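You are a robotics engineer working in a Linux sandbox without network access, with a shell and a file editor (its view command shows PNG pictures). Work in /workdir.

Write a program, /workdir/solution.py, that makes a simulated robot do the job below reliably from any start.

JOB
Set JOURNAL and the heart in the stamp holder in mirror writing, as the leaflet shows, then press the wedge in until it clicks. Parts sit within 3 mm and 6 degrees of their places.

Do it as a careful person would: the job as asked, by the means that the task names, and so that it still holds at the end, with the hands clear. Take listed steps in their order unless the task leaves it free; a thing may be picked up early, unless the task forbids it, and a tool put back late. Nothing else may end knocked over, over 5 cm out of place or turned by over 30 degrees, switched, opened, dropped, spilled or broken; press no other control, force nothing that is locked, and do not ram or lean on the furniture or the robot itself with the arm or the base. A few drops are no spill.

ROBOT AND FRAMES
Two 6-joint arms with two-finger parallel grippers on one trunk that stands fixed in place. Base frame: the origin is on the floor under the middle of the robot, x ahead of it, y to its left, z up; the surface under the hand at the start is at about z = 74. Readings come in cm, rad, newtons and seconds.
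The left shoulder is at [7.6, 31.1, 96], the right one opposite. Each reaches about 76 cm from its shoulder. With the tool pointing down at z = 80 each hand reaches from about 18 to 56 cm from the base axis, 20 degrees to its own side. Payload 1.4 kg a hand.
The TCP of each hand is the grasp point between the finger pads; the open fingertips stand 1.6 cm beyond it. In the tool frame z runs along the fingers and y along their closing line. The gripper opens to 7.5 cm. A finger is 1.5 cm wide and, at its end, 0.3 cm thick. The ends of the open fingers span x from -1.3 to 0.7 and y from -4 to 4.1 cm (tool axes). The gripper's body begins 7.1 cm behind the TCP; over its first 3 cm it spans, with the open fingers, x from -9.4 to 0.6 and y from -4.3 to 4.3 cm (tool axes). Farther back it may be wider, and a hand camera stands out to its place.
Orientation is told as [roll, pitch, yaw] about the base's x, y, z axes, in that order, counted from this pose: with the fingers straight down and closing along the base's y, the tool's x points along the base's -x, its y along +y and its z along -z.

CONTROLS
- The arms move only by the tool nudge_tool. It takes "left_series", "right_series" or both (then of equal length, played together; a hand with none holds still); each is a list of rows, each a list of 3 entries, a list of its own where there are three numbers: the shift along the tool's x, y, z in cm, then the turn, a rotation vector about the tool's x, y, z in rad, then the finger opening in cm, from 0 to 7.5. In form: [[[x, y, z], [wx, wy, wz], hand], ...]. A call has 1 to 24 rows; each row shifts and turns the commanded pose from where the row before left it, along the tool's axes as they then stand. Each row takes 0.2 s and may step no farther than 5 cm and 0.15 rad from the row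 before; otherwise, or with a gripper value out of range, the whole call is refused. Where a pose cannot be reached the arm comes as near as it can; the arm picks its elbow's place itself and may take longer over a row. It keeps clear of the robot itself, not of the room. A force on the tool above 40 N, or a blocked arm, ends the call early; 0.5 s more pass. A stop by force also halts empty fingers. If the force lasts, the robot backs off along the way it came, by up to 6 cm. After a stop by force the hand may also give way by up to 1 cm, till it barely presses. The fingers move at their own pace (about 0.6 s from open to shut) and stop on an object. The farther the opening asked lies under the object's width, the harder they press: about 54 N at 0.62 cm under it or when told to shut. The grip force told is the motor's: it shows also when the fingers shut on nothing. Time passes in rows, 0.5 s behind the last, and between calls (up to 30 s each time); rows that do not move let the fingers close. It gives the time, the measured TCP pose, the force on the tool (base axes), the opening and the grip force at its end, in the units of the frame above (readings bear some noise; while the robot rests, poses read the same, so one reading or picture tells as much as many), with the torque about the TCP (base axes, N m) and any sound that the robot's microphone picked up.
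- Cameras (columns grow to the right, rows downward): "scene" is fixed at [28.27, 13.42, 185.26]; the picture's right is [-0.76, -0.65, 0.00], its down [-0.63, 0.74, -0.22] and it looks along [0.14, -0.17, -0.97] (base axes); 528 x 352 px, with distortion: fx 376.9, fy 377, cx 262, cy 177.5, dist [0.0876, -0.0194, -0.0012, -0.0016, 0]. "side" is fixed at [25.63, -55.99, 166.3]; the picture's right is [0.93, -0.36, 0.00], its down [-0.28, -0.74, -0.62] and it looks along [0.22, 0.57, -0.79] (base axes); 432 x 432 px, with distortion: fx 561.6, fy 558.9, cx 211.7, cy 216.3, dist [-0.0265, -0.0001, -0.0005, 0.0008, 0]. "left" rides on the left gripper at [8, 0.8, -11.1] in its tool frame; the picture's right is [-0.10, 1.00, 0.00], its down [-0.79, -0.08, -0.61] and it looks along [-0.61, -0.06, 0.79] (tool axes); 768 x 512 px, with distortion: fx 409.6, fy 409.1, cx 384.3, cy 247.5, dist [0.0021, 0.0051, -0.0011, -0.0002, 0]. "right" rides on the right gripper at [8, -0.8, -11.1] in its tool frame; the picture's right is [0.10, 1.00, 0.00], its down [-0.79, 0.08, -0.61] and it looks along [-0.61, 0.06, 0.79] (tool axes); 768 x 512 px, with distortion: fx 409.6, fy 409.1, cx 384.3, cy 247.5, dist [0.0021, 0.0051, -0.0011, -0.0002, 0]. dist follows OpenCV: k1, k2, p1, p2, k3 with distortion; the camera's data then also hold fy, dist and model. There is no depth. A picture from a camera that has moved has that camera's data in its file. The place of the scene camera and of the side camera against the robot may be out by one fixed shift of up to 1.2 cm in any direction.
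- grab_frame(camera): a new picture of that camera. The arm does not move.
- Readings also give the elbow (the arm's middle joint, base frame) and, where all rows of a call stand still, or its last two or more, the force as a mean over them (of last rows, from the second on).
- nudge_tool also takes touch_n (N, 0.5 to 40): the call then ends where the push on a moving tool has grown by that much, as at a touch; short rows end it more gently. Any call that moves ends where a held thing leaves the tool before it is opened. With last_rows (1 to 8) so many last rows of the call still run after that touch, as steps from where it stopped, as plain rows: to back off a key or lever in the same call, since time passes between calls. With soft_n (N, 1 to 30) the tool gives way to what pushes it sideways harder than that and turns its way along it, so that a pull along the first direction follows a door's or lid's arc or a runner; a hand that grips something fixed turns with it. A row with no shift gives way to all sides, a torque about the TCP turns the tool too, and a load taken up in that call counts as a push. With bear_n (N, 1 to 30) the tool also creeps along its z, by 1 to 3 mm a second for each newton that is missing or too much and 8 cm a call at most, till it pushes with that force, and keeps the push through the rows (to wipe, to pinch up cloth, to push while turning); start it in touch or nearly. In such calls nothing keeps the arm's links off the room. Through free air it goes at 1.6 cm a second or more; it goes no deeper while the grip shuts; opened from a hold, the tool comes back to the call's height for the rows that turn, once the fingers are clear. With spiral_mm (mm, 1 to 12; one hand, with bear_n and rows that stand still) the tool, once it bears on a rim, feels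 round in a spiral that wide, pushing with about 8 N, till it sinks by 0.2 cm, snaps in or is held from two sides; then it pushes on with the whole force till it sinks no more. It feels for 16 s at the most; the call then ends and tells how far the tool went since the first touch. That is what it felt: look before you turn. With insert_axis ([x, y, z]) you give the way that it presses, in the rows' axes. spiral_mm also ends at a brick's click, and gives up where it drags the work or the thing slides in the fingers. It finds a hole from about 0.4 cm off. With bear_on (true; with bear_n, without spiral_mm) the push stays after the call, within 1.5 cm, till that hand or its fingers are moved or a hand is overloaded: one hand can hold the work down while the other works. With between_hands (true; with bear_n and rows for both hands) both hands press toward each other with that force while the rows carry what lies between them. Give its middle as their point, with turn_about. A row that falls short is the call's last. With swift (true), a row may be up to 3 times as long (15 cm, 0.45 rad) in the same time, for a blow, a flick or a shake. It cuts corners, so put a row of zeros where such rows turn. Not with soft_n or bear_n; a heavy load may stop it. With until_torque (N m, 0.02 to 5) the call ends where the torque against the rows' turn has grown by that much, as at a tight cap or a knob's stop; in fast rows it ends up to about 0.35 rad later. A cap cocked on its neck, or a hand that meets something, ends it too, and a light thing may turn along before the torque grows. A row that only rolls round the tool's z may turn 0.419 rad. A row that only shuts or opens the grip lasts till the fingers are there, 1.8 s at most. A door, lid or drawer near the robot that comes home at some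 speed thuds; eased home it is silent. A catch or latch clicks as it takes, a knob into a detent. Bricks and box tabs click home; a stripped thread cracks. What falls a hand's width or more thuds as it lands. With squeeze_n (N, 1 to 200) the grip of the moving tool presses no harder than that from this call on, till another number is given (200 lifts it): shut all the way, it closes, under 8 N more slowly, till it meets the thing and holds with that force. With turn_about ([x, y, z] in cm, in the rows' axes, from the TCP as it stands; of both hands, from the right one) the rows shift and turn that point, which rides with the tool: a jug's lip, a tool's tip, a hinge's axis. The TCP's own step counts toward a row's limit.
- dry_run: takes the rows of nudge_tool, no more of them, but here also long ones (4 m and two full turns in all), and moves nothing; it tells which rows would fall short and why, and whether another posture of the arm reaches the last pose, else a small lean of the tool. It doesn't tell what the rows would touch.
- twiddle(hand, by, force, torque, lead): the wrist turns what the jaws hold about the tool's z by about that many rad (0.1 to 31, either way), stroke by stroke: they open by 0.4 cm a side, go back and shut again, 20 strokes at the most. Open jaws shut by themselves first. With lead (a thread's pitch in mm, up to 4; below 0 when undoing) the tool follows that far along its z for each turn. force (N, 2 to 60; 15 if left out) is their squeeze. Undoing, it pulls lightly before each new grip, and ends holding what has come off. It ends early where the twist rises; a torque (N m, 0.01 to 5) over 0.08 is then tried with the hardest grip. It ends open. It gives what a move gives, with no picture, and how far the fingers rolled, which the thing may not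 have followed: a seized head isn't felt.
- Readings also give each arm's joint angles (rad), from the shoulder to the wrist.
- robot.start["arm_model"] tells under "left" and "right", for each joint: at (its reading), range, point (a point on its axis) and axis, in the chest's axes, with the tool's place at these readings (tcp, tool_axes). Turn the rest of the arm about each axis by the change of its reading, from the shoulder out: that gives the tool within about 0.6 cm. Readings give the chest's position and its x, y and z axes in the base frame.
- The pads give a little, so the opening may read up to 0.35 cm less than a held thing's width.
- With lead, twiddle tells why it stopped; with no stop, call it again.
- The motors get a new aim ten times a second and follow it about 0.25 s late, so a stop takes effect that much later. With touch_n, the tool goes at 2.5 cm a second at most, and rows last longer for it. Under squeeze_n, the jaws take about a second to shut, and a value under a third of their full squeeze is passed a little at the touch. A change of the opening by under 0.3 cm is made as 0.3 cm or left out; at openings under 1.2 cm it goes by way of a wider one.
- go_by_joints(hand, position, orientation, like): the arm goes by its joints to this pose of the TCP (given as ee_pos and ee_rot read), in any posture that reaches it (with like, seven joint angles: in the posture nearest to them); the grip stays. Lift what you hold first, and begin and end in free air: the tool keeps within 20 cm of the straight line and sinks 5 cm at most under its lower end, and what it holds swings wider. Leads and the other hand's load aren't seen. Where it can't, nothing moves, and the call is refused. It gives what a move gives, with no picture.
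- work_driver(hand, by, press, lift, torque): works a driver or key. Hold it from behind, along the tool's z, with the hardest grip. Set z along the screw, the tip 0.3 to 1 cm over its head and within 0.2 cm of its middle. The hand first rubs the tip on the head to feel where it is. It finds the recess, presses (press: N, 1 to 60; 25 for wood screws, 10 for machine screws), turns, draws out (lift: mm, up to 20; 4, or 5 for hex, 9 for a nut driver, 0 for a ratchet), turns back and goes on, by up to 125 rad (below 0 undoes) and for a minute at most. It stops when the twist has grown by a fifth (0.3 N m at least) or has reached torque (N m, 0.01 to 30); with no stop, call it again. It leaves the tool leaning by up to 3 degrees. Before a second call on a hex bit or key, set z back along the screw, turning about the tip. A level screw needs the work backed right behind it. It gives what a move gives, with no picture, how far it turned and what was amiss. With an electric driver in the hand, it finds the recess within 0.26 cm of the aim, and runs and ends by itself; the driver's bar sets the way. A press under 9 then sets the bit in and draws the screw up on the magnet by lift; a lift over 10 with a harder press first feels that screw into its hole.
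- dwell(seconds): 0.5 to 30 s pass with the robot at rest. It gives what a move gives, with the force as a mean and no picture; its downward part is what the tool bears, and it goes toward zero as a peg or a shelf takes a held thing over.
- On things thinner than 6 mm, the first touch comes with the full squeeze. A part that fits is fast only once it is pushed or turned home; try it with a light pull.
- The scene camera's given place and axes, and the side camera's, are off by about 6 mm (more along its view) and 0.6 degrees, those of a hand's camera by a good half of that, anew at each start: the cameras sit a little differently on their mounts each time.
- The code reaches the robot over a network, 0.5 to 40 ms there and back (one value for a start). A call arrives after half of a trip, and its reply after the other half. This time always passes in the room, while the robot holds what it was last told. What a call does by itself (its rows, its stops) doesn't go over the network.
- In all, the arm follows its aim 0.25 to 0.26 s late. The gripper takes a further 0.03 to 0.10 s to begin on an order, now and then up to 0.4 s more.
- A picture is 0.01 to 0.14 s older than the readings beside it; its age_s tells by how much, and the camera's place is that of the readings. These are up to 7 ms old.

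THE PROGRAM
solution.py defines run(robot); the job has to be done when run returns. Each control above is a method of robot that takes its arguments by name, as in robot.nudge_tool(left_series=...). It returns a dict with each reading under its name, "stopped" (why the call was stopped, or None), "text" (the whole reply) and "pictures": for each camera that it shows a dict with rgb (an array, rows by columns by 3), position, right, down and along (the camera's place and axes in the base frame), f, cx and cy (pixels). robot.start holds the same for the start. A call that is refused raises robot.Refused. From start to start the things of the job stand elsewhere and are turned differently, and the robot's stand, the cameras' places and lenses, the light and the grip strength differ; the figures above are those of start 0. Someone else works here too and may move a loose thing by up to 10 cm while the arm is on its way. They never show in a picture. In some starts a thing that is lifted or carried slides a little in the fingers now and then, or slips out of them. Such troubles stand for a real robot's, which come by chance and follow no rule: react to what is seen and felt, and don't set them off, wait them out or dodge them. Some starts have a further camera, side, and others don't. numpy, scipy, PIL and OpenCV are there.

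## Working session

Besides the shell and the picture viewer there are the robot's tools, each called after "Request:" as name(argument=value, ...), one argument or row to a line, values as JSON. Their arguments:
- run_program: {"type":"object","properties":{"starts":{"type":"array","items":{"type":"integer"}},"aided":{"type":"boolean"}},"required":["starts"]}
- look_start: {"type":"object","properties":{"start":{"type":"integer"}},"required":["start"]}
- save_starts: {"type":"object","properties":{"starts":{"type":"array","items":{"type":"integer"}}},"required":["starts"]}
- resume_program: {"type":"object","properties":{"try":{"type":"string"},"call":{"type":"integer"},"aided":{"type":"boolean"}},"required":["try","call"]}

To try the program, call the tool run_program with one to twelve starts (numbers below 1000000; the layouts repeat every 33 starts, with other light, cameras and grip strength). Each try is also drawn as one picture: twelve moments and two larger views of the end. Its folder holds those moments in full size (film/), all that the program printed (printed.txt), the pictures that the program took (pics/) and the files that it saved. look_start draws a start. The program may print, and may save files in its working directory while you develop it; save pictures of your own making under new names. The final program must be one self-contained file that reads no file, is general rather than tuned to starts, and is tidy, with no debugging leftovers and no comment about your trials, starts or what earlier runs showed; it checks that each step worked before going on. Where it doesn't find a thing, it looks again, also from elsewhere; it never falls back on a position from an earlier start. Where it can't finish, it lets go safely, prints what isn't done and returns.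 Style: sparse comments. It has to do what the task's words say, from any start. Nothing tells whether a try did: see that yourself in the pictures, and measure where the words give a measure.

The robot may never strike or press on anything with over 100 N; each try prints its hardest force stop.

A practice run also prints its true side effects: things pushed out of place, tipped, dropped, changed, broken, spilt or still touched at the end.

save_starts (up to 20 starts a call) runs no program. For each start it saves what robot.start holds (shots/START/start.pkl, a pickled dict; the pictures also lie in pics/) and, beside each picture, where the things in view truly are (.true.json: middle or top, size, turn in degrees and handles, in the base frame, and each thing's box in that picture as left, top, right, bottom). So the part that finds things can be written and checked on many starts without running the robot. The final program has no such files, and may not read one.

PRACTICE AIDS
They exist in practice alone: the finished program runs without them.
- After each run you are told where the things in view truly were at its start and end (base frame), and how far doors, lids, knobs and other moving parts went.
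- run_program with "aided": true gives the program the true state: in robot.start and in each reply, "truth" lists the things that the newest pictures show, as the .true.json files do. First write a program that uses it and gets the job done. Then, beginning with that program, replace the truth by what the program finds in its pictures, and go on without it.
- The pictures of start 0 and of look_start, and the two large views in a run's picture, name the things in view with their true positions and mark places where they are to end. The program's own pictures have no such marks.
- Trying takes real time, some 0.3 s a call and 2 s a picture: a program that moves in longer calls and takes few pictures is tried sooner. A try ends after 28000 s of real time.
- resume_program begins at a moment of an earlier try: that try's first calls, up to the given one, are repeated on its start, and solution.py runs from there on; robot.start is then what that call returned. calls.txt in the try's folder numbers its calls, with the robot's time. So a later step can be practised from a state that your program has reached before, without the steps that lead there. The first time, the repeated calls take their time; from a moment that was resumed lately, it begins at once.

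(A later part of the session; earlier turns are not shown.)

```bash
cd /workdir && cat src/p4.py
```

```text
class Scene:
    """What the cameras have shown: the things, the free table and the arms' errors."""
    GRID = 2

    def __init__(self, robot, arms):
        self.robot, self.reader = robot, Reader()
        self.things = make_things()
        self.holder, self.wedge = self.things['holder'], self.things['wedge']
        self.belief = Belief(arms, list(self.things.values()))
        self.free = np.zeros(((ZONE[1] - ZONE[0]) * self.GRID).astype(int)[::-1], np.float32)
        self.clock = 0

    def fresh(self, thing):
        return thing.seen == self.clock

    def note_free(self, picture, weight, reach):
        rows, columns = np.indices(self.free.shape) / self.GRID
        x, y = ZONE[0] - picture.pose[:2, 3]
        shown = picture.plan(~picture.covered, TABLE, self.GRID) > 0.99
        shown &= np.hypot(columns + x, rows + y) < reach
        blue = picture.plan(blur(picture.blue, 1.5), TABLE, self.GRID)
        self.free += weight * shown * (blue - self.free)

    def overview(self):
        """Places and areas of the brown and dark patches that the fixed camera shows."""
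        picture = Picture(self.robot.grab_frame(camera='scene')['pictures']['scene'])
        self.note_free(picture, 0.9, 200)
        dark = picture.light < -1.0
        marks = picture.plan((picture.warmth > 0.55) | dark, TRAY + 1.5, 4) > 0.5
        return [(place, area) for place, area in blobs(marks, 4)
                if 0.8 < area < 130 and place[0] < ZONE[1, 0] - 3]

    def look(self, arm):
        self.clock += 1
        self.belief.age(arm)
        picture = arm.picture()
        slopes = self.belief.slopes(arm, arm.errors)
        if arm.held:
            self.inspect(arm, picture)

        def attempt(guess):
            return Fit(picture, guess, self.belief.doubt(arm, slopes, guess[:3, 3]))

        def learn(fits):
            sightings = []
            for thing, fit in fits.items():
                if fit:
                    pose, noise = fit.measurement(thing)
                    sightings.append((thing, invert(arm.pose()) @ pose, noise, fit.resting()))
                    thing.seen, thing.seat = self.clock, None
            self.belief.update(arm, sightings)
            picture.pose = arm.pose() @ arm.mount
            self.note.update(fits)  #D

        self.note = {}  #D
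        if arm.held is not self.holder:
            learn({self.holder: self.find_holder(picture, attempt)})
        fits = self.find_blocks(picture, attempt, arm)
        if self.wedge.seat is not None and self.fresh(self.holder):
            self.check_wedge(picture)
        if arm.held is not self.wedge and self.wedge.seat is None:
            fits[self.wedge] = self.find_wedge(picture, attempt)
        learn(fits)
        for thing in self.seated():
            thing.pose = self.holder.pose @ thing.seat
        dbg(' look', arm.side, ' '.join(f'{t.name[:2]}{f.quality:.1f}' for t, f in self.note.items() if f), ' '.join(f'{t.name}@{t.seat[0, 3]:.2f},{t.seat[1, 3]:.2f}' for t in self.seated() if self.fresh(t)), 'w', arm.errors[9:12])
        self.note_free(picture, 0.5, 32)
        return picture

    def room(self, moved):
        """Distance of each table cell from whatever is in the way of the thing that is moved."""
        free = np.uint8(self.free > 0.5)
        free = cv2.morphologyEx(free, cv2.MORPH_CLOSE, np.ones((3, 3), np.uint8))
        for thing in sorted(self.things.values(), key=lambda thing: thing is not moved):
            if thing.pose is not None and thing.seat is None:
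                cells = (apply(thing.pose, thing.corners)[:, :2] - ZONE[0]) * self.GRID
                hull = cv2.convexHull(cells.round().astype(np.int32))
                cv2.fillConvexPoly(free, hull, int(thing is moved))
                if thing is moved:
                    cv2.polylines(free, [hull], True, 1, 3 * self.GRID)
        free[:, 0] = free[:, -1] = free[0] = free[-1] = 0
        return cv2.distanceTransform(free, cv2.DIST_L2, 5) / self.GRID

    def seated(self):
        return [thing for thing in self.things.values() if thing.seat is not None]

    def inspect(self, arm, picture):
        """Measures how the held thing sits in the fingers and hides it from other searches."""
        thing, tool = arm.held, arm.pose()
        pose, axis = tool @ invert(arm.grip), tool[:3, 1]
        if thing is not self.holder and pose[2, 2] > 0.7:
            # Just gripped, it may sit anywhere along the jaws; once lifted, it can only sink or swing.
            slide = np.array([0, 0, -1]) if arm.carries else np.cross(axis, (0, 0, 1))
            shifts = np.arange(-0.21 if arm.carries else -0.81, 0.8, 0.03)
            scores = [max(picture.likeness(thing, displaced(pose, shift * slide + aside * axis))
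                          for aside in (-0.05, 0, 0.05)) for shift in shifts]
            shift = shifts[np.argmax(scores)]
            dbg('  like', max(scores), shift, scores[np.abs(shifts).argmin()])
            if max(scores) > 0.55 and (abs(shift) > 0.1 or not arm.carries):
                pose = displaced(pose, shift * slide)
            swing, aside = np.r_[np.cross(axis, -thing.size[2] * pose[:3, 2]), axis], np.r_[axis, 0, 0, 0]
            fit = Fit(picture, pose, np.outer(swing, swing) * 0.04 ** 2 + np.outer(aside, aside) * 0.02 ** 2
                      + np.eye(6) * 0.003 ** 2)
            fits = [fit.moved(displaced(pose, turn * swing)).edges(thing, (3, 2, 2)) for turn in (0, -0.1, 0.1)]
            fit = max(fits, key=lambda fit: fit.quality + 0.12 * (fit is fits[0]))
        else:
            fit = Fit(picture, pose, variances(0.2, 0.2, 0.1, 0.04, 0.04, 0.02)).edges(thing, (6, 3, 2))
        dbg('  hand', thing.name, fit.quality, fit.count, offset(invert(tool) @ fit.pose, invert(arm.grip)))
        arm.grip = invert(fit.pose if fit.quality > 0.55 else pose) @ tool
        arm.carries = True
        picture.cover(apply(tool @ invert(arm.grip), thing.corners), 2)

    def find_holder(self, picture, attempt):
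        holder = self.holder
        cool = np.float32(200 * np.clip(0.7 - picture.warmth, 0, 0.5))
        around = np.array([[x, y, 0] for x in np.arange(-15, 16) / 5 for y in np.arange(-15, 16) / 5])

        def guesses():
            if holder.pose is not None:
                yield holder.pose
            yield from spot_holder(picture)

        def inside(pose):
            return [(thing, pose @ thing.seat) for thing in self.seated()]

        def best(fit, poses, weight):
            fits = [fit.moved(pose).edges(holder, (3, 2, 2), inside(pose)) for pose in poses]
            return max(fits, key=lambda fit: fit.agree.sum() / (fit.count + 10)
                       + weight * fit.contrast(holder, cool, [(0, 0, 0)])[0])

        for guess in guesses():
            fit = attempt(guess)
            contrast = fit.contrast(holder, cool, around) - 2 * np.linalg.norm(around, axis=1)
            if contrast.max() < 22:
                continue
            near = displaced(guess, around[contrast.argmax()])
            rough = fit.moved(near).outline(holder, cool, (9, 4), inside(near)).pose
            fit = best(fit, [guess] + [pose @ frame((0, y, 0)) for pose in (near, rough)
                                       for y in (0, -0.3, 0.3)], 0.01)
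            level = fit.resting()
            fit = best(fit, [fit.pose] + [level @ frame((x / 5, 0, 0)) for x in range(-4, 5)], 0)
            ends = fit.agree[np.abs(fit.along @ fit.pose[:3, 1]) > 1]
            if len(ends) < 14:
                fit.blind = 3 * fit.pose[:3, 0]
            spots = apply(fit.pose, [[x, y, RIM] for x in (7.5, 7.9) for y in (-0.6, 0, 0.6)])
            spots = spots[fit.visible(spots, inside(fit.pose))]
            red = len(spots) < 3 or picture.share(picture.red, spots) > 0.4
            fit.shade = fit.contrast(holder, cool, [(0, 0, 0)])[0]  #D
            if fit.count > 10: dbg('   holder', fit.quality, fit.count, 'ends', ends.sum(), len(ends), red, contrast.max(), fit.shade)  #D
            if fit.quality > 0.5 and fit.count > 35 and red and (len(ends) < 14 or ends.mean() > 0.5):
                return fit
        return None

    def tray_heading(self, place, poses):
        """The way that the blocks around a place are turned."""
        near = [(np.linalg.norm(T[:2, 3] - place), heading(T)) for T in poses if T[2, 2] > 0.9]
        near = [np.exp(1j * yaw) / (4 + gap) for gap, yaw in near if gap < 14]
        return np.angle(sum(near)) if near else None

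    def support(self, picture, place):
        """Height of what a thing at this place stands on."""
        turns = np.linspace(0, 2 * np.pi, 24, endpoint=False)
        around = np.c_[place + 2.2 * np.c_[np.cos(turns), np.sin(turns)], np.full(24, TABLE)]
        return TABLE if picture.share(picture.blue, around) > 0.4 else TRAY

    def find_blocks(self, picture, attempt, arm):
        """Fits of the blocks that stand loose; those in the holder get their seats."""
        holder, eye, height = self.holder, picture.pose[:3, 3], TRAY + FACE
        located = self.fresh(holder) and self.belief.vagueness(holder, arm) < 0.25
        faces = self.reader.read(picture, height)
        plain = [flat(*place, 0, yaw) for name, place, yaw, _ in faces if name not in 'ONS']
        fits = {}
        for name, place, yaw, _ in faces:
            thing, ray = self.things[name], np.append(place, height) - eye
            if thing is arm.held or (thing.seat is not None and not located):
                continue
            if name in 'ONS':
                known = thing.pose is not None and thing.pose[2, 2] > 0.9
                usual = heading(thing.pose) if known else self.tray_heading(place, plain)
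                if usual is None:
                    continue
                yaw += np.pi * (abs(wrap(yaw - usual)) > np.pi / 2)
            if located:
                origin, way = apply(invert(holder.pose), eye), ray @ holder.pose[:3, :3]
                x, y, _ = origin + way * (FLOOR + FACE - origin[2]) / way[2]
                if abs(x) < SLOT_END and abs(y) < HALF_WIDTH:
                    thing.seat, thing.seen = flat(x, y, FLOOR, yaw - heading(holder.pose)), self.clock
                    continue
            foot = self.support(picture, place)
            place = (eye + ray * (foot + FACE - eye[2]) / ray[2])[:2]
            fit = attempt(flat(*place, foot, yaw)).edges(thing, (3, 2, 2))
            if fit.quality > 0.5 and fit.count > 25:
                fits[thing] = fit
        return fits

    def check_wedge(self, picture):
        """Looks whether the wedge's grey top is where it was set."""
        top = [[x, y, 2.3] for x in (-0.35, 0, 0.35) for y in (-0.5, 0, 0.5)]
        top = apply(self.holder.pose @ self.wedge.seat, top)
        if picture.shows(top).sum() > 5:
            dbg('   wedge top', picture.share((picture.warmth < 0.55) & (picture.light < -0.3), top))
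            if picture.share((picture.warmth < 0.55) & (picture.light < -0.3), top) > 0.5:
                self.wedge.seen = self.clock
            else:
                self.wedge.seat = None

    def find_wedge(self, picture, attempt):
        wedge = self.wedge
        bright = np.float32(150 * np.exp(np.minimum(picture.light, 0.2)))
        guesses = [flat(*place, self.support(picture, place), yaw)
                   for place in spot_wedge(picture) for yaw in np.arange(6) * np.pi / 6]
        if wedge.pose is not None:
            guesses.append(wedge.pose)
        best, top = None, 1.95
        for guess in guesses:
            rough = attempt(guess).outline(wedge, bright, (6, 3, 2, 2))
            if rough.quality > 0.45 and rough.count > 25:
                fit = rough.moved(rough.pose).edges(wedge, (2, 2))
                score = rough.quality + fit.quality + picture.likeness(wedge, fit.pose) - 0.01 * fit.strain()
                if score > top:
                    best, top = fit, score
        if best and wedge.pose is not None and best.pose[:2, 0] @ wedge.pose[:2, 0] < 0:
            best.pose, best.guess = (T @ flat(0, 0, 0, np.pi) for T in (best.pose, best.guess))
        if best: dbg('   wedge', top, best.pose[:3, 3])  #D
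        return best
```

```bash
cd /workdir && cat src/p5.py
```

```text
class Grip:
    """A way to hold a thing: the tool's pose in the thing's frame and the jaws' openings."""

    def __init__(self, arm, tool, span, cost, turn=0.0):
        self.arm, self.tool, self.span, self.cost = arm, tool, span, cost
        self.turn = flat(0, 0, 0, turn)
        self.opening = None


def leaning(yaw, tilt, pad):
    """Tool pose with the middle of the pads at a point; a positive tilt lowers the camera."""
    return (flat(*pad, yaw) @ DOWN @ frame(turn=(0, -tilt, 0))) @ frame(-PAD)


def finger_points(opening):
    return np.array([[x, side * (opening / 2 + y), z]
                     for z, back, thick in ((TIP, -0.47, 0.28), (1.0, -1.1, 0.4), (0.3, -1.7, 0.52),
                                            (-0.6, -2.5, 0.68), (-1.7, -3.5, 1.0))
                     for x in np.linspace(back, 0.62, 5) for y in (0, thick) for side in (-1, 1)])


class Job:
    STANDOFF = frame((-0.8, 0, -7.2))

    def __init__(self, robot):
        self.robot = robot
        self.arms = [Arm(robot, side) for side in ('left', 'right')]
        self.scene = Scene(robot, self.arms)
        self.things, self.holder, self.wedge = self.scene.things, self.scene.holder, self.scene.wedge
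        self.locked = False

    def use(self, arm):
        for other in self.arms:
            if other is not arm:
                other.park()

    def nearer(self, place):
        return min(self.arms, key=lambda arm: np.linalg.norm(arm.base[:2] - place[:2]))

    def view(self, arm, place, distance=23, roll=None):
        """Looks down on a place as steeply as the arm can."""
        point = np.append(place[:2], TRAY + 1.5)
        azimuth = np.arctan2(*(point - arm.base)[1::-1])
        ray = np.array([-0.39, 0, 0.92])
        options = []
        for yaw, lean, pitch, more in itertools.product(
                np.arange(-4, 5) * 0.4, (0, 0.2, 0.4, 0.6), (-0.2, 0, 0.2), (0, 4, 9, 15)):
            T = (frame(turn=(0, 0, azimuth)) @ frame(turn=(0, -lean, 0)) @ flat(0, 0, 0, yaw)
                 @ DOWN @ frame(turn=(0, pitch, 0)))
            T[:3, 3] = point - T[:3, :3] @ (arm.mount[:3, 3] + (distance + more) * ray)
            if arm.leeway(T) > 0.1 and T[0, 3] > 22 and arm.lowest(T) > SAFE + 1.5:
                turn = 0.1 * np.abs(arm.solve(T) - arm.joints).max() if roll is None else abs(yaw - roll)
                options.append((np.arccos(-T[2, :3] @ ray) ** 2 + 0.04 * more + 0.4 * turn, T))
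        if options:
            self.use(arm)
            arm.order = arm.order if arm.held else 7.5
            arm.travel(min(options, key=lambda option: option[0])[1])
            self.scene.look(arm)

    def survey(self):
        """Looks at each tray from several sides, which also shows the arms' errors."""
        for arm in self.arms:
            arm.park()
        marks = self.scene.overview()
        dbg('marks', [(p.round(), round(a)) for p, a in marks])
        for arm in self.arms:
            small = [place for place, area in marks if area < 25 and self.nearer(place) is arm]
            middle = np.median(small, axis=0) if len(small) > 2 else np.array([49, 23 * arm.sign])
            for roll in (0, 1.2 * arm.sign, -1.2 * arm.sign):
                self.view(arm, middle, 25, roll)
                known = [thing.pose[:2, 3] for thing in self.things.values()
                         if thing is not self.holder and thing.pose is not None
                         and np.linalg.norm(thing.pose[:2, 3] - middle) < 17]
                if known:
                    middle = np.mean(known, axis=0)

    def find(self, thing):
        """Looks for a thing where it was, then at unexplained patches, then all over."""
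        def places():
            if thing.pose is not None:
                yield thing.middle()[:2], 22
            for arm in self.arms:
                arm.park()
            others = [other.middle()[:2] for other in self.things.values()
                      if other is not thing and other.pose is not None]
            size = 70 if thing is self.holder else 5
            for place, area in sorted(self.scene.overview(), key=lambda m: abs(np.log(m[1] / size)))[:20]:
                if size / 6 < area < size * 6 and all(np.linalg.norm(place - p) > 2.5 for p in others):
                    yield place, 22
            for y, x in itertools.product((34, 17, 0, -17, -34), (30, 47, 64)):
                yield np.array([x, y]), 27

        for place, distance in places():
            dbg('find', thing.name, place)
            for roll in (None, 1.2, -1.2)[:3 if distance < 25 else 1]:
                self.view(self.nearer(place), place, distance, roll)
                if self.scene.fresh(thing):
                    return
        raise Failure(f'cannot find the {thing.name}')

    def clear(self, T, opening, thing):
        """Whether the hand at this pose stays off the table and the other things."""
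        bulk = apply(T, BULK)
        if bulk[:, 2].min() < TABLE + 1.9:
            return False
        fingers = apply(T, finger_points(opening))
        for other in self.things.values():
            if other is not thing and other.pose is not None:
                low = bulk[bulk[:, 2] < apply(other.pose, other.corners)[:, 2].max() + 0.6]
                if other.gap(fingers) < 0.15 or other.gap(low) < 4:
                    return False
        return True

    def usable(self, grip, thing, pose):
        """Whether the grip can be made or undone with the thing at this pose."""
        T, arm = pose @ grip.tool, grip.arm
        if min(arm.leeway(P) for P in (T, raised(T, 2.5), T @ self.STANDOFF)) < 0.03:
            return None
        for play in (1.6, 1.1, 0.7):
            if self.clear(T, grip.span + play, thing):
                return grip.span + play
        return None

    def setting_grips(self, thing):
        """Upright grips that leave the side towards the red end free of the fingers."""
        width, _, top = thing.size
        for arm, turn in itertools.product(self.arms, (0, np.pi)[:1 + (thing is self.wedge)]):
            for yaw, back in ((0, 1.2), (np.pi, 0.8)):
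                tool = flat(width / 2 - back, 0, max(top - 1.1, 1.3) + TIP, yaw) @ DOWN
                yield Grip(arm, flat(0, 0, 0, turn) @ tool, DEPTH, 0.2 * (yaw == 0), turn)

    def moving_grips(self, thing, pose):
        """Any firm grips, leaning ones too."""
        tilts = (0, 0.2, 0.35, 0.5, 0.6, 0.68, 0.74, 0.8)
        for arm, tilt, turn in itertools.product(self.arms, tilts, (0, np.pi)):
            if thing is self.holder:
                for x in (0, -2.5, 2.5, -5, 5, -7.2, 7.2):
                    yield Grip(arm, leaning(turn, tilt, (x, 0, 1.45)), 2 * HALF_WIDTH,
                               tilt + abs(x) / 12)
                for x in (-7.6, 7.6) if tilt > 0.45 else ():
                    tool = leaning(turn + np.pi / 2, tilt, (x, 0, 0))
                    tip = apply(tool, (0.6, 0, TIP))
                    yield Grip(arm, displaced(tool, (0, -tip[1], RIM - 0.72 - tip[2])),
                               HALF_LENGTH - SLOT_END, tilt + 2)
            else:
                for across, span in ((0, DEPTH), (np.pi / 2, thing.size[0])):
                    yield Grip(arm, leaning(turn + across, tilt, (0, 0, thing.size[2] - 0.7)), span, tilt)

    def choose(self, thing, pose, grips):
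        """The usable ones of these grips, the easiest first."""
        usable = []
        for grip in grips:
            grip.opening = self.usable(grip, thing, pose)
            if grip.opening:
                leeway = grip.arm.leeway(pose @ grip.tool)
                grip.cost += max(0, 0.25 - leeway) + 0.5 * (grip.span + 1.6 - grip.opening)
                grip.cost += 0.1 * (grip.arm is not self.nearer(pose[:3, 3]))
                usable.append(grip)
        return sorted(usable, key=lambda grip: grip.cost)

    def fits(self, thing, pose, room, margin):
        line = np.linspace(-1, 1, 9)[:, None] * (max(0, thing.size[0] - thing.size[1]) / 2, 0, 0)
        return read_plan(room, Scene.GRID, apply(pose, line)).min() > margin

    def resting_places(self, thing, near):
        """Free poses on the table, those near a given place first."""
        room = self.scene.room(thing)
        spots = np.array(list(itertools.product(np.arange(25, 56, 2.0), np.arange(-42, 43, 2.0))))
        free = read_plan(room, Scene.GRID, spots)
        cost = np.linalg.norm(spots - near[:2], axis=1) - 3 * np.minimum(free, 6)
        for spot in [spots[k] for k in np.argsort(cost) if free[k] > 3.4][:120]:
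            poses = [flat(*spot, TABLE, yaw) for yaw in np.arange(24) * np.pi / 12]
            yield [pose for pose in poses if self.fits(thing, pose, room, 3.4)]

    def detour(self, thing, near, onward):
        """A grip and a resting place from which the thing can be taken in a better way."""
        grips = self.choose(thing, thing.pose, self.moving_grips(thing, thing.pose))
        for grip in grips[:12]:
            for poses in self.resting_places(thing, near):
                options = []
                for pose in poses:
                    if self.usable(grip, thing, pose):
                        then = onward(pose)
                        if then:
                            leeway = min(grip.arm.leeway(pose @ grip.tool), 0.4)
                            turn = abs(grip.arm.solve(pose @ grip.tool)[5]
                                       - grip.arm.solve(thing.pose @ grip.tool)[5])
                            options.append((then.cost - leeway + 0.05 * turn, pose))
                if options:
                    return grip, min(options, key=lambda option: option[0])[1]
        raise Failure(f'cannot get hold of the {thing.name}')

    def pick(self, thing, grip):
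        """Takes the thing; false if it is not where it was expected or was missed."""
        arm, scene = grip.arm, self.scene
        expected = thing.pose
        dbg('PICK', thing.name, arm.side, thing.pose[:3, 3], heading(thing.pose), 'tilt', np.arccos(-grip.tool[2, 2]), 'span', grip.span, 'at', grip.tool[:3, 3])
        self.use(arm)
        arm.order = min(7.5, grip.span + 3.2)
        arm.travel(thing.pose @ grip.tool @ self.STANDOFF)
        scene.look(arm)
        if not scene.fresh(thing):
            self.find(thing)
            return False
        moved = offset(thing.pose, expected)
        if (np.linalg.norm(moved[:3]) > 1.5 or np.linalg.norm(moved[3:]) > 0.2
                or arm.leeway(thing.pose @ grip.tool) < 0):
            return False
        T = thing.pose @ grip.tool
        arm.order = grip.opening
        near = T @ frame((0.3, 0, -2.3))
        arm.line(near, 1.5)
        arm.settle(near, (0.2, 0.15, 0.3), 3)
        if not arm.line(T, 0.7, False):
            return False
        if np.linalg.norm(offset(T, arm.pose())[:3]) > 0.6:
            dbg(' blocked', (invert(T) @ arm.pose())[:3, 3])
            arm.line(T @ self.STANDOFF, 1.5)
            return False
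        arm.settle(T, (0.12, 0.15, 0.12), 3)
        dbg(' at grip', (invert(T) @ arm.pose())[:3, 3])
        before = arm.pose()
        arm.fingers(0)
        before = displaced(before, offset(arm.pose(), before) * (0.5, 0.5, 1, 0, 0, 0))
        dbg(' shut', arm.opening, (invert(T) @ arm.pose())[:3, 3])
        scene.belief.loosen(thing, thing.pose)
        if abs(arm.opening - grip.span + 0.1) > 0.3:
            arm.fingers(grip.opening)
            arm.line(T @ self.STANDOFF, 1.5)
            return False
        # The jaws centre the thing and square it; along them it stays where it was.
        slip = offset(invert(before) @ thing.pose, invert(grip.tool)) * (1, 0, 1, 0, 1, 0)
        centre = invert(before) @ T
        slip[[0, 2]] = centre[[0, 2], 3]
        arm.held, arm.grip = thing, invert(frame(slip[:3], slip[3:]) @ invert(grip.tool))
        arm.release, arm.carries, thing.seat = grip.opening, False, None
        scene.look(arm)
        return True

    def lost(self, arm):
        """Notes where a thing has left the fingers, if it has."""
        if arm.held is None:
            return True
        if arm.holds():
            return False
        thing = arm.held
        place = thing.middle(arm.pose() @ invert(arm.grip))
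        print(f'the {thing.name} slipped out of the fingers')
        self.scene.belief.loosen(thing, flat(*place[:2], TABLE, heading(arm.pose() @ invert(arm.grip))))
        arm.held = None
        self.find(thing)
        return True

    def let_go(self, arm):
        thing = arm.held
        pose = arm.pose() @ invert(arm.grip)
        arm.fingers(arm.release)
        arm.held = None
        return thing, pose

    def put(self, arm, pose):
        """Sets the held thing down on the table."""
        dbg('PUT', arm.held.name, pose[:3, 3], heading(pose))
        arm.travel(raised(pose @ arm.grip, 2.2))
        if self.lost(arm):
            return
        self.scene.look(arm)
        T = raised(pose @ arm.grip, 0.05)
        arm.line(T, 0.6, False)
        arm.settle(T, (0.3, 0.3, 0.15), 1)
        if self.lost(arm):
            return
        thing, held = self.let_go(arm)
        self.scene.belief.loosen(thing, flat(*held[:2, 3], TABLE, heading(held)))
        arm.line(arm.pose() @ frame((0, 0, -2.5)), 0.8)
        arm.order = min(7.5, arm.order + 1.6)
        arm.line(T @ self.STANDOFF, 1.5)
        self.scene.look(arm)
        if not self.scene.fresh(thing):
            self.find(thing)

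    def workable(self, pose):
        """Whether both hands can stand upright over the whole slot."""
        return all(arm.leeway(pose @ flat(x, 0, z, yaw) @ DOWN) > 0.15
                   for arm, yaw in zip(self.arms, (0, np.pi)) for x in (-7, 7) for z in (4, 9))

    def bring_holder(self):
        holder = self.holder

        def direct(pose, grips):
            options = [(grip.cost + 0.3 * max(0, 0.3 - grip.arm.leeway(goal @ grip.tool)) + cost, grip, goal)
                       for grip in self.choose(holder, pose, grips)[:25] for cost, goal in goals
                       if self.usable(grip, holder, goal)]
            return min(options, key=lambda option: option[0])[1:] if options else (None, None)

        def onward(pose):
            return direct(pose, [grip for grip in self.moving_grips(holder, pose) if grip.cost == 0])[0]

        for _ in range(9):
            if holder.pose is None:
                self.find(holder)
            if self.workable(holder.pose):
                return
            room = self.scene.room(holder)
            goals = [(0.05 * np.hypot(x - 28, y) + abs(turn), flat(x, y, TABLE, turn - np.pi / 2))
                     for x in np.arange(24, 46, 2) for y in np.arange(-9, 10, 3) for turn in (-0.2, 0, 0.2)]
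            goals = [(cost, goal) for cost, goal in sorted(goals, key=lambda goal: goal[0])
                     if self.fits(holder, goal, room, 3.6) and self.workable(goal)][:5]
            if not goals:
                raise Failure('no room for the holder within reach')
            grip, goal = direct(holder.pose, self.moving_grips(holder, holder.pose))
            if grip is None or grip.cost > 2:
                first = self.detour(holder, goals[0][1][:3, 3], onward)
                if grip is None or first[0].cost < grip.cost - 1:
                    grip, goal = first
            if self.pick(holder, grip):
                self.put(grip.arm, goal)
        raise Failure('cannot bring the holder within reach')

    def seat_for(self, thing):
        """The thing's place in the holder's frame."""
        before = LINE[:LINE.index(thing.name)] if thing is not self.wedge else LINE
        end = SLOT_END - sum(WIDTHS[name] for name in before)
        x = (end - SLOT_END) / 2 if thing is self.wedge else end - thing.size[0] / 2
        return frame((x, 0, FLOOR))

    def sits(self, thing):
        if thing.seat is None:
            return False
        wrong = offset(thing.seat, self.seat_for(thing))
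        return abs(wrong[0]) < 0.6 and np.linalg.norm(wrong[3:]) < 0.3

    def set_piece(self, thing):
        def direct(pose):
            goal = self.holder.pose @ self.seat_for(thing)
            for grip in self.choose(thing, pose, self.setting_grips(thing)):
                T = goal @ grip.turn @ grip.tool
                if min(grip.arm.leeway(raised(T, z)) for z in (0, 5)) > 0.05:
                    return grip
            return None

        for _ in range(10):
            if thing.pose is None:
                self.find(thing)
            if self.sits(thing):
                return
            self.bring_holder()
            grip = direct(thing.pose)
            if grip:
                if self.pick(thing, grip):
                    self.insert(thing, grip)
            else:
                near = 0.4 * thing.pose[:3, 3] + 0.6 * self.holder.pose[:3, 3]
                grip, rest = self.detour(thing, near, direct)
                if self.pick(thing, grip):
                    self.put(grip.arm, rest)
        raise Failure(f'cannot set the {thing.name}')

    def insert(self, thing, grip):
        """Lowers the held piece into the slot, slides it up to the others and lets go."""
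        scene, holder, arm = self.scene, self.holder, grip.arm
        home = self.seat_for(thing)[0, 3]

        def tool(x, height):
            return holder.pose @ frame((x, 0, height)) @ grip.turn @ arm.grip

        def standing():
            return (invert(holder.pose) @ arm.pose() @ invert(arm.grip))[:3, 3]

        def lower(x, height, pace):
            arm.line(tool(x, height), pace, False)
            dbg('  lower', height, standing() - (x, 0, height), arm.reply[arm.side + '_wrist_force'])
            return standing()[2] < height + 0.27 and arm.holds()

        for _ in range(5):
            # From here the end of the holder on the camera's side is in the picture.
            held = grip.turn @ arm.grip
            self.use(arm)
            scene.belief.nudge(holder)
            arm.travel(tool(np.sign(held[0, 0]) * 3.6 - held[0, 3], RIM + 2.6))
            if self.lost(arm):
                return
            scene.look(arm)
            dbg('INSERT', thing.name, standing(), scene.belief.vagueness(holder, arm))
            if not scene.fresh(holder) or scene.belief.vagueness(holder, arm) > 0.3:
                self.find(holder)
                continue
            if min(arm.leeway(tool(home, z)) for z in (FLOOR, RIM + 2)) < 0:
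                return self.set_aside(arm)
            front = min([SLOT_END] + [other.seat[0, 3] - other.size[0] / 2 for other in scene.seated()])
            x = over = max(front - thing.size[0] / 2 - 0.9, (front - SLOT_END) / 2)
            if thing is self.wedge:
                # It comes down beside the line and moves up to it, so it cannot catch on the heart.
                over, x = min(front - 1.3, home - 0.6), home + 0.35
            arm.line(tool(over, RIM + 2.0), 1.5)
            arm.settle(tool(over, RIM + 2.0), (0.12, 0.15, 0.3), 3)
            if lower(over, RIM + 0.65, 0.4):
                scene.look(arm)
                dbg('  hover', standing() - (over, 0, 0))
                arm.line(tool(over, RIM + 0.5), 0.2)
                arm.line(tool(x, RIM + 0.45), 0.15)
                arm.settle(tool(x, RIM + 0.45), (0.12, 0.06, 0.3), 3)
                dbg('  ready', standing() - (x, 0, 0))
                if any(lower(x, RIM - 0.5, 0.25) for _ in range(3)):
                    break
            if self.lost(arm):
                return
        else:
            raise Failure(f'the {thing.name} does not go into the slot')
        for _ in range(3 * (thing is not self.wedge)):
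            arm.line(tool(home + 0.35, RIM - 0.5), 0.25, False)
            if standing()[0] > home + 0.2:
                break
        dbg('  slid', standing() - (home, 0, 0), arm.reply[arm.side + '_wrist_force'])
        lower(standing()[0], max(FLOOR, RIM + 0.15 - (arm.grip[2, 3] - TIP)), 0.2)
        if self.lost(arm):
            return
        self.let_go(arm)
        thing.seat = frame((home, 0, FLOOR))
        thing.pose = holder.pose @ thing.seat
        scene.belief.nudge(holder)
        T = arm.pose()
        arm.line(raised(T, 1.6), 0.6)
        arm.order = 5.5
        arm.line(T @ self.STANDOFF, 1.5)
        scene.look(arm)
        if not scene.fresh(thing):
            self.find(thing)

    def press(self):
        """Presses on the wedge with shut fingers until it clicks."""
        scene, holder = self.scene, self.holder
        seat = self.seat_for(self.wedge)

        def tool(yaw, height):
            return holder.pose @ flat(seat[0, 3] - 0.2, 0, height + TIP, yaw) @ DOWN @ frame((-0.06, 0, 0))

        arm, yaw = max(itertools.product(self.arms, (np.pi / 2, -np.pi / 2)),
                       key=lambda way: min(way[0].leeway(tool(way[1], 3)), 0.3) + 0.01 * way[0].sign)
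        self.use(arm)
        arm.order, arm.clicked = 0, False
        scene.belief.nudge(holder)
        arm.travel(tool(yaw, 6.0))
        scene.look(arm)
        if not scene.fresh(holder) or scene.belief.vagueness(holder, arm) > 0.3:
            self.find(holder)
            return False
        if self.wedge.seat is None or arm.leeway(tool(yaw, 3)) < 0:
            return False
        arm.line(tool(yaw, 4.1), 0.6)
        arm.settle(tool(yaw, 4.1), (0.15, 0.08, 0.2))
        arm.line(tool(yaw, 3.35), 0.3, False)
        for force in range(12, 41, 4):
            if not arm.bear(tool(yaw, 3.2), np.arange(2 if force == 12 else force - 2, force + 1, 2)):
                break
            dbg('  press', force, apply(invert(holder.pose) @ arm.pose(), (0.06, 0, TIP)), arm.reply[arm.side + '_wrist_force'], arm.clicked)
            if arm.clicked:
                arm.bear(tool(yaw, 3.2), np.linspace(force, 0, 6))
                break
        arm.line(tool(yaw, 6.0), 0.7)
        return arm.clicked

    def work(self):
        self.survey()
        for _ in range(4):
            for name in LINE + ['wedge']:
                self.set_piece(self.things[name])
            if self.press():
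                self.locked = True
                break
        self.view(self.nearer(self.holder.pose[:3, 3]), self.holder.pose[:3, 3], 20)

    def undone(self):
        steps = [f'set the {name}' for name in LINE + ['wedge'] if not self.sits(self.things[name])]
        return steps + ['press the wedge in'] * (not self.locked)

    def set_aside(self, arm):
        """Puts what the hand holds on a free part of the table."""
        thing = arm.held
        for poses in self.resting_places(thing, arm.pose()[:3, 3]):
            pose = max(poses, key=lambda pose: arm.leeway(pose @ arm.grip), default=None)
            if pose is not None and arm.leeway(pose @ arm.grip) > 0.05:
                return self.put(arm, pose)

    def withdraw(self):
        for arm in self.arms:
            if arm.held:
                with contextlib.suppress(Failure):
                    self.set_aside(arm)
            arm.park()


def run(robot):
    job = Job(robot)
    try:
        job.work()
    except (Failure, robot.Refused) as trouble:
        print('stopped:', trouble)
    job.withdraw()
    print('not done: ' + ', '.join(job.undone()) if job.undone() else 'done')
```

```bash
cd /workdir && cat dev/shim.py dev/build.py dev/sn.py dev/ed.py tmp/s5.py tmp/x3.py; ls runs | tail -30
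```

```text
import pickle as _pk, traceback as _tb, time as _tm
np.set_printoptions(suppress=True, precision=2, linewidth=200)
_LOG = []; _OUT = []
def dbg(*a):
    _OUT.append(f'{len(_LOG)-1:3d} ' + ' '.join(f'{x:.2f}' if isinstance(x, (float, np.floating)) else str(x) for x in a))
    if _ECHO: print(_OUT[-1])
_ECHO = False
class _Rec:
    def __init__(s, r):
        s._r = r; s.start = r.start; s.Refused = r.Refused; _LOG.append(('start', {}, s._slim(r.start)))
    def _slim(s, x):
        x = dict(x)
        if x.get('pictures'): x['pictures'] = {k: {a: b for a, b in v.items() if a != 'rgb'} for k, v in x['pictures'].items()}
        return x
    def __getattr__(s, n):
        def f(**k):
            x = getattr(s._r, n)(**k); _LOG.append((n, k, s._slim(x))); return x
        return f
_run = run
def run(robot):
    t0 = _tm.time()
    try: _run(_Rec(robot))
    except Exception: print(_tb.format_exc()[-1200:])
    _pk.dump(_LOG, open('log.pkl', 'wb')); open('dbg.txt', 'w').write('\n'.join(_OUT) + '\n')
    print('calls', len(_LOG), 'real', round(_tm.time() - t0))
_init0 = _Rec.__init__
def _init(s, r):
    _init0(s, r)
    if 'left' not in (r.start.get('pictures') or {}) or 'right' not in r.start['pictures']:
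        s.start = dict(r.dwell(seconds=0.5)); s.start['pictures'] = {c: r.grab_frame(camera=c)['pictures'][c] for c in ('left', 'right')}
_Rec.__init__ = _init
_SNAP = {}
_look0 = Scene.look
def _look(s, arm, *a, **k):
    _SNAP[len(_LOG)] = dict(side=arm.side, clock=s.clock, cover=s.belief.cover.astype(np.float32),
        arms=[{n: (getattr(getattr(x, n), 'name', None) if n == 'held' else copy.copy(getattr(x, n))) for n in vars(x) if n not in ('robot', 'reply')} for x in s.belief.arms],
        things={n: {m: getattr(t, m) for m in vars(t) if m not in ('edges', 'boxes', 'corners', 'size', 'name')} for n, t in s.things.items()})
    return _look0(s, arm, *a, **k)
Scene.look = _look
_run1 = run
def run(robot):
    _run1(robot); _pk.dump(_SNAP, open('snap.pkl', 'wb'))
def restore(robot, folder, idx):
    """A Job in the state just before the picture of call idx."""
    snap = _pk.load(open(folder + '/snap.pkl', 'rb'))[idx]
    job = Job(robot)
    job.scene.clock, job.scene.belief.cover = snap['clock'], snap['cover'].astype(float)
    for n, d in snap['things'].items(): vars(job.things[n]).update(d)
    for arm, d in zip(job.arms, snap['arms']):
        vars(arm).update(d); arm.held = job.things.get(d['held'])
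    return job, job.arms[snap['side'] == 'right']
import sys,re
src=''.join(open(f'/workdir/src/p{k}.py').read() for k in (1,2,3,4,5))
open('/workdir/tmp/lib.py','w').write(src+open('/workdir/dev/shim.py').read())
if 'final' in sys.argv: out=''.join(l for l in src.splitlines(True) if not re.match(r'\s*dbg\(',l) and not l.rstrip().endswith('#D'))
else: out=src+open('/workdir/dev/shim.py').read()+(open(sys.argv[1]).read() if len(sys.argv)>1 else '')
compile(out,'solution.py','exec');open('/workdir/solution.py','w').write(out);print(len(out.splitlines()),'lines')
"""python dev/sn.py RUN idx[:x0,y0,x1,y1],... zoom cols : redo recorded looks from their snapshots with the current lib"""
import sys; sys.path[:0]=['/workdir/dev','/workdir/tmp']
from replay import *
import lib,copy
def opened(run):
    F=Fake(run); F.snap=pickle.load(open(F.d+'/snap.pkl','rb')); F.job=lib.Job(F); return F
def redo(F,i):
    job,snap=F.job,F.snap[i]
    job.scene.clock,job.scene.belief.cover=snap['clock'],snap['cover'].astype(float)
    for n,d in snap['things'].items(): vars(job.things[n]).update(copy.deepcopy(d))
    for arm,d in zip(job.arms,snap['arms']): arm.swing=d['joints'][0]; arm.carries=True; vars(arm).update(copy.deepcopy(d)); arm.held=job.things.get(d['held'])
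    arm=job.arms[snap['side']=='right']; F.i=i-1; del lib._OUT[:]
    return arm,lib._look0(job.scene,arm)
if __name__=='__main__':
    z=float(sys.argv[1]); n=int(sys.argv[2]); ims=[]; Fs={}
    for a in sys.argv[3:]:
        r,i,*c=a.split(':'); F=Fs[r]=Fs.get(r) or opened(r); arm,p=redo(F,int(i))
        print('\n'.join(i+l[3:] for l in lib._OUT))
        items=[(t,t.pose) for t in F.job.things.values() if t.pose is not None and t is not arm.held]
        if arm.held: items.append((arm.held,arm.pose()@lib.invert(arm.grip)))
        crop=[int(v) for v in c[0].split(',')] if c else (ims and crop or [0,0,768,512])
        im=overlay(lib,p,items,z=z); x0,y0,x1,y1=crop; im=im[int(y0*z):,int(x0*z):][:int((y1-y0)*z),:int((x1-x0)*z)].copy()
        cv2.putText(im,r+':'+i,(4,14),0,.5,(0,255,255)); ims.append(im)
    while len(ims)%n: ims.append(ims[0]*0)
    cv2.imwrite('/workdir/tmp/a.png',np.vstack([np.hstack(ims[i:i+n]) for i in range(0,len(ims),n)]))
def sub(k,old,new):
    p=f'/workdir/src/p{k}.py';s=open(p).read();assert s.count(old)==1,(k,s.count(old),old[:60]);open(p,'w').write(s.replace(old,new))
def span(k,a,b,new):
    p=f'/workdir/src/p{k}.py';s=open(p).read();assert s.count(a)==1,(k,s.count(a),a);i=s.index(a);j=s.index(b,i+1) if b else len(s);open(p,'w').write(s[:i]+new+s[j:])
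import sys; sys.path[:0]=['/workdir/dev']
from sn import *
from lib import *
F=opened('017_start5')
up=lib.Belief.update
def update(s,arm,sightings):
    for t,seen,noise,rest in sightings:
        T=arm.pose()@seen; print('   ',t.name,'seen z %.2f'%T[2,3],'tilt',T[2,:2].round(3).tolist(),'xy',(T[:2,3]-t.pose[:2,3]) if t.pose is not None else None,'sig',np.sqrt(np.diag(noise)).round(3).tolist())
    up(s,arm,sightings)
    print('   err',arm.errors[:9].round(3).tolist(),'sd',np.sqrt(np.diag(s.cover)[s.slot[arm]][:9]).round(3).tolist())
lib.Belief.update=update
for i in sorted(F.snap):
    if F.snap[i]['side']=='right' and i<80: print(i,F.snap[i]['arms'][1]['joints']); redo(F,i)

def _run(robot):
    for c in ('right', 'scene'):
        r = robot.grab_frame(camera=c)
        tr = r['truth']; tr = tr['things'] if isinstance(tr, dict) else tr
        for t in tr:
            if any(w in t['name'] for w in ('wedge', 'heart', 'holder', 'letter l')): print(c, t['name'], t['centre'], t['yaw'], t['tilt'], t['foot_top_z'])
013_start8
014_start8
015_start1
015_start23
015_start29
015_start7
016_start0
016_start14
016_start15
016_start19
016_start2
016_start24
016_start25
016_start6
017_start10
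017_start11
017_start12
017_start13
017_start14
017_start19
017_start2
017_start24
017_start3
017_start4
017_start5
017_start9
018_start24
019_start24
020_start24
021_start13
```

```bash
cd /workdir && cat dev/plan.py; ls runs/017_start5; grep -v -e ends -e like runs/017_start5/dbg.txt | cut -c1-220 | head -120
```

```text
"""offline: can every piece be taken in every layout? (truth poses)"""
import sys; sys.path[:0]=['/workdir/dev','/workdir/tmp']
import lib,pickle,json,glob,numpy as np,time
from lib import *
class R:
    Refused=KeyError
    def __init__(s,k): s.start=pickle.load(open(f'/workdir/shots/{k}/start.pkl','rb'))
    def grab_frame(s,camera): return s.start
def truth(k):
    out={}
    for f in glob.glob(f'/workdir/shots/{k}/pics/*.true.json'):
        for t in json.load(open(f))['things']:
            n=t['name']; n='holder' if 'holder' in n else 'wedge' if 'wedge' in n else 'heart' if 'heart' in n else n.split()[1].upper() if 'letter' in n else n
            out[n]=flat(*t['centre'][:2],t['foot_top_z'][0],np.radians(t['yaw']))
    return out
def make(k):
    job=Job(R(k)); T=truth(k)
    for n,p in T.items():
        if n in job.things: job.things[n].pose=p
    job.scene.free[:]=1
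    for n,p in T.items():
        if 'tray' in n:
            c=((apply(p,[[10,7,0],[-10,7,0],[-10,-7,0],[10,-7,0]])[:,:2]-ZONE[0])*2).round().astype(np.int32); cv2.fillConvexPoly(job.scene.free,c,0)
    return job
if __name__=='__main__':
  for k in map(int,sys.argv[1:]) if len(sys.argv)>1 else range(33):
    job=make(k); log=[]; t0=time.time()
    def pick(thing,grip):
        log.append(f'{thing.name[:2]}:{grip.arm.side[0]}{np.degrees(np.arccos(-grip.tool[2,2])):.0f}'+('e' if grip.span<1.21 and thing is job.holder else '')); grip.arm.held=thing; return True
    def put(arm,pose): arm.held.pose=pose; arm.held=None
    def insert(thing,grip): thing.seat=job.seat_for(thing); thing.pose=job.holder.pose@thing.seat; grip.arm.held=None; log[-1]=log[-1][-2]
    def find(thing): raise Failure('unknown')
    job.pick,job.put,job.insert,job.find=pick,put,insert,find
    for n in LINE+['wedge']:
        try: job.set_piece(job.things[n])
        except Failure as e: log.append(f'FAIL({n} {e})'); job.things[n].seat=job.seat_for(job.things[n])
    print(k,' '.join(log),f'{time.time()-t0:.0f}s',flush=True)
calls.txt
dbg.txt
film
film.png
log.pkl
pics
printed.txt
snap.pkl
solution.py
  3 marks [(array([ 51., -31.]), 3), (array([ 45., -29.]), 1), (array([ 52., -26.]), 3), (array([ 47., -24.]), 3), (array([ 54., -20.]), 3), (array([ 48., -19.]), 4), (array([49., -1.]), 48), (array([58., 19.]), 4), (arr
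  5  look left O0.9 A0.8 L0.9 N0.9 J0.8  w [-0.  0. -0.]
  7  look left O1.0 N0.9 E0.8 A0.8 J0.9  w [-0.01  0.01  0.02]
  9  look left O0.9 N0.9 A0.9 E0.8 J0.9  w [ 0.03  0.01 -0.01]
 12    wedge 2.02 [ 43.03 -25.88  74.9 ]
 12  look right ho0.8 U0.5 S0.6 we0.4  w [ 0.  0. -0.]
 14  look right U0.5 T0.7  w [-0.    0.    0.02]
 16    wedge 2.04 [ 43.04 -26.36  75.12]
 16  look right he0.7 we0.7  w [-0.03 -0.01  0.  ]
 16 PICK holder left [46.34  3.42 73.99] 0.80 tilt 0.00 span 3.64 at [-0.1   0.    2.45]
 19  look left ho0.7  w [ 0.    0.   -0.04]
 19 PICK holder left [47.54  2.18 73.99] 0.78 tilt 0.00 span 3.64 at [-0.1   0.    2.45]
 21  look left ho0.8  w [-0.06  0.03 -0.03]
 24  at grip [ 0.01 -0.09  0.01]
 25  shut 3.55 [-0.07 -0.01  0.15]
 26   hand holder 0.52 251 [-0.07 -0.15 -0.13  0.07 -0.   -0.  ]
 26  look left   w [0. 0. 0.]
 26 PUT holder [28.  0. 74.] -1.57
 29   hand holder 0.60 255 [-0.08 -0.14 -0.1   0.06 -0.   -0.  ]
 29  look left   w [0. 0. 0.]
 35  look left ho0.7 U0.8  w [ 0.   -0.    0.01]
 35 PICK J left [56.94 22.26 74.39] -1.66 tilt 0.20 span 1.20 at [-0.   -0.3   2.76]
 37  look left A0.9 E0.8 J0.9  w [0.02 0.01 0.04]
 43  at grip [-0.11 -0.03 -0.09]
 44  shut 1.10 [-0.09  0.01 -0.01]
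 45   hand J 0.94 31 [-0.08  0.    0.02 -0.    0.01  0.  ]
 45  look left O0.7 N0.9 A0.9 E0.8  w [ 0.02  0.01 -0.01]
 45 PUT J [39.  8. 74.] -0.79
 47   hand J 1.00 30 [ 0.03  0.   -0.01 -0.    0.01  0.  ]
 47  look left   w [0. 0. 0.]
 52  look left J0.9  w [ 0. -0.  0.]
 52 PICK J right [39.09  8.1  74.  ] -0.80 tilt 0.00 span 1.80 at [-0.2   0.    3.09]
 55  look right ho0.8  w [0. 0. 0.]
 55 find J [39.09  8.1 ]
 58  look left J0.7  w [-0.07  0.03 -0.02]
 58 PICK J right [38.89  8.01 74.01] -0.82 tilt 0.00 span 1.80 at [-0.2   0.    3.09]
 61  look right ho0.7 J0.9  w [-0.01 -0.    0.02]
 69  at grip [0.05 0.17 0.34]
 70  shut 1.71 [0.01 0.15 0.21]
 71   hand J 0.43 23 [-0.79 -0.   -0.    0.   -0.03 -0.  ]
 71  look right ho0.8  w [0.   0.   0.08]
 73   hand J 0.57 23 [-0.14 -0.    0.    0.   -0.06 -0.  ]
 73  look right ho0.7  w [ 0.   -0.    0.04]
 73 INSERT J [ 3.78 -0.9   4.76] 0.06
 75   lower 2.75 [-0.08 -0.    0.  ] [0.7, -0.2, 1.6]
 76   hand J 0.61 23 [-0.07 -0.   -0.   -0.   -0.03  0.  ]
 76  look right ho0.7  w [-0.02 -0.01  0.01]
 76   hover [-0.25  0.03  2.7 ]
 79   ready [ 0.06 -0.02  2.3 ]
 80   lower 1.65 [-0.13 -0.06 -0.05] [0.2, 0.6, 0.1]
 81   lower 1.23 [-0.06 -0.03  0.06] [-0.2, -0.8, 2.0]
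 84   slid [-0.11  0.11  1.37] [-0.9, -0.3, 1.7]
 88  look right ho0.8  w [-0.   -0.    0.03]
 88 find J [28.54 -6.21]
 90  look right ho0.7  w [-0.02 -0.01 -0.01]
 92  look right ho0.7  w [-0.01  0.05  0.01]
 94  look right   w [0. 0. 0.]
 96 find J [58.41 24.58]
 98  look left N0.7 E0.8  w [-0.04 -0.01 -0.01]
101  look left O0.8 A0.8 E0.7  w [-0.03 -0.01 -0.05]
104  look left O1.0 N0.8 E0.8  w [ 0.03 -0.02  0.02]
104 find J [52.06 19.67]
106  look left O0.6  w [-0.02  0.01 -0.  ]
109  look left O0.8 E0.8  w [-0.06 -0.03 -0.04]
111  look left ho0.6 O0.7  w [-0.06 -0.01 -0.  ]
111 find J [ 48.26 -18.65]
114  look right ho0.8 he0.6 U0.6 S0.6  w [-0.06 -0.05  0.  ]
116  look right ho0.8 he0.6 U0.7 S0.8  w [-0.04  0.    0.01]
118    wedge 2.37 [ 44.36 -25.72  74.53]
118  look right he0.7 R0.8 U0.9 S0.9 we0.9  w [-0.06 -0.02 -0.01]
118 find J [ 53.91 -20.51]
120  look right he0.9 R0.9 S0.7  w [-0.04 -0.03 -0.03]
123  look right he0.8 R0.8 S0.8  w [0.1  0.06 0.04]
125    wedge 2.33 [ 44.48 -25.94  74.42]
125  look right he0.8 R0.8 S0.9 we0.9  w [-0.   -0.04 -0.03]
125 find J [ 50.51 -31.08]
127  look right T0.8  w [-0.    0.05  0.  ]
129    wedge 2.39 [ 44.34 -26.1   74.38]
129  look right ho0.7 R0.9 S0.8 T0.9 we0.9  w [-0.05 -0.   -0.03]
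131  look right T0.7  w [-0.03  0.   -0.  ]
131 find J [ 46.51 -23.88]
133    wedge 2.51 [ 44.46 -25.81  74.52]
133  look right he0.8 T0.9 R0.8 S0.8 we0.7  w [-0.08 -0.07  0.01]
135    wedge 2.70 [ 44.43 -26.05  74.46]
135  look right he0.7 U0.6 T0.7 we0.8  w [-0.02  0.01 -0.  ]
137    wedge 2.50 [ 44.48 -26.04  74.5 ]
137  look right he0.8 R0.8 T0.9 S0.8 we0.7  w [ 0.03 -0.01  0.02]
137 find J [ 52.23 -25.78]
139    wedge 2.20 [ 44.53 -25.99  74.39]
139  look right T0.8 S0.7 we0.8  w [ 0.01 -0.05 -0.02]
142    wedge 2.40 [ 44.56 -26.06  74.48]
142  look right R0.7 S0.6 T0.8 we0.8  w [0.   0.07 0.01]
144    wedge 2.45 [ 44.6  -26.01  74.58]
144  look right T0.8 S0.8 we0.8  w [ 0.04 -0.06  0.01]
144 find J [ 44.88 -29.23]
146    wedge 2.90 [ 44.32 -26.02  74.55]
146  look right T0.8 S0.9 we1.0  w [-0.    0.04 -0.04]
148    wedge 2.72 [ 44.35 -26.04  74.52]
148  look right he0.8 we0.9  w [-0.01 -0.04 -0.  ]
150    wedge 2.76 [ 44.41 -25.96  74.57]
150  look right T0.7 S0.8 we0.9  w [-0.01 -0.   -0.05]
150 find J [30 34]
153  look left ho0.8  w [-0.04  0.01 -0.03]
153 find J [47 34]
155  look left ho0.8 O0.8 A0.9 N0.9 L0.8  w [-0.03  0.1  -0.06]
155 find J [64 34]
157  look left A1.0 L0.8 E0.9  w [-0.04 -0.08 -0.01]
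157 find J [30 17]
159  look left ho1.0  w [-0.02 -0.01 -0.03]
159 find J [47 17]
161  look left ho0.8  w [-0.03  0.03 -0.01]
161 find J [64 17]
163  look left O0.7  w [-0.04 -0.06 -0.05]
163 find J [30  0]
165    wedge 2.16 [ 44.28 -26.    74.55]
165  look left ho0.6 we0.8  w [-0.02 -0.    0.01]
165 find J [47  0]
167  look left ho0.8 R0.7 S0.8  w [-0.03 -0.03 -0.02]
167 find J [64  0]
169  look left   w [0. 0. 0.]
```

```bash
cd /workdir && python dev/build.py
```

```text
1640 lines
```

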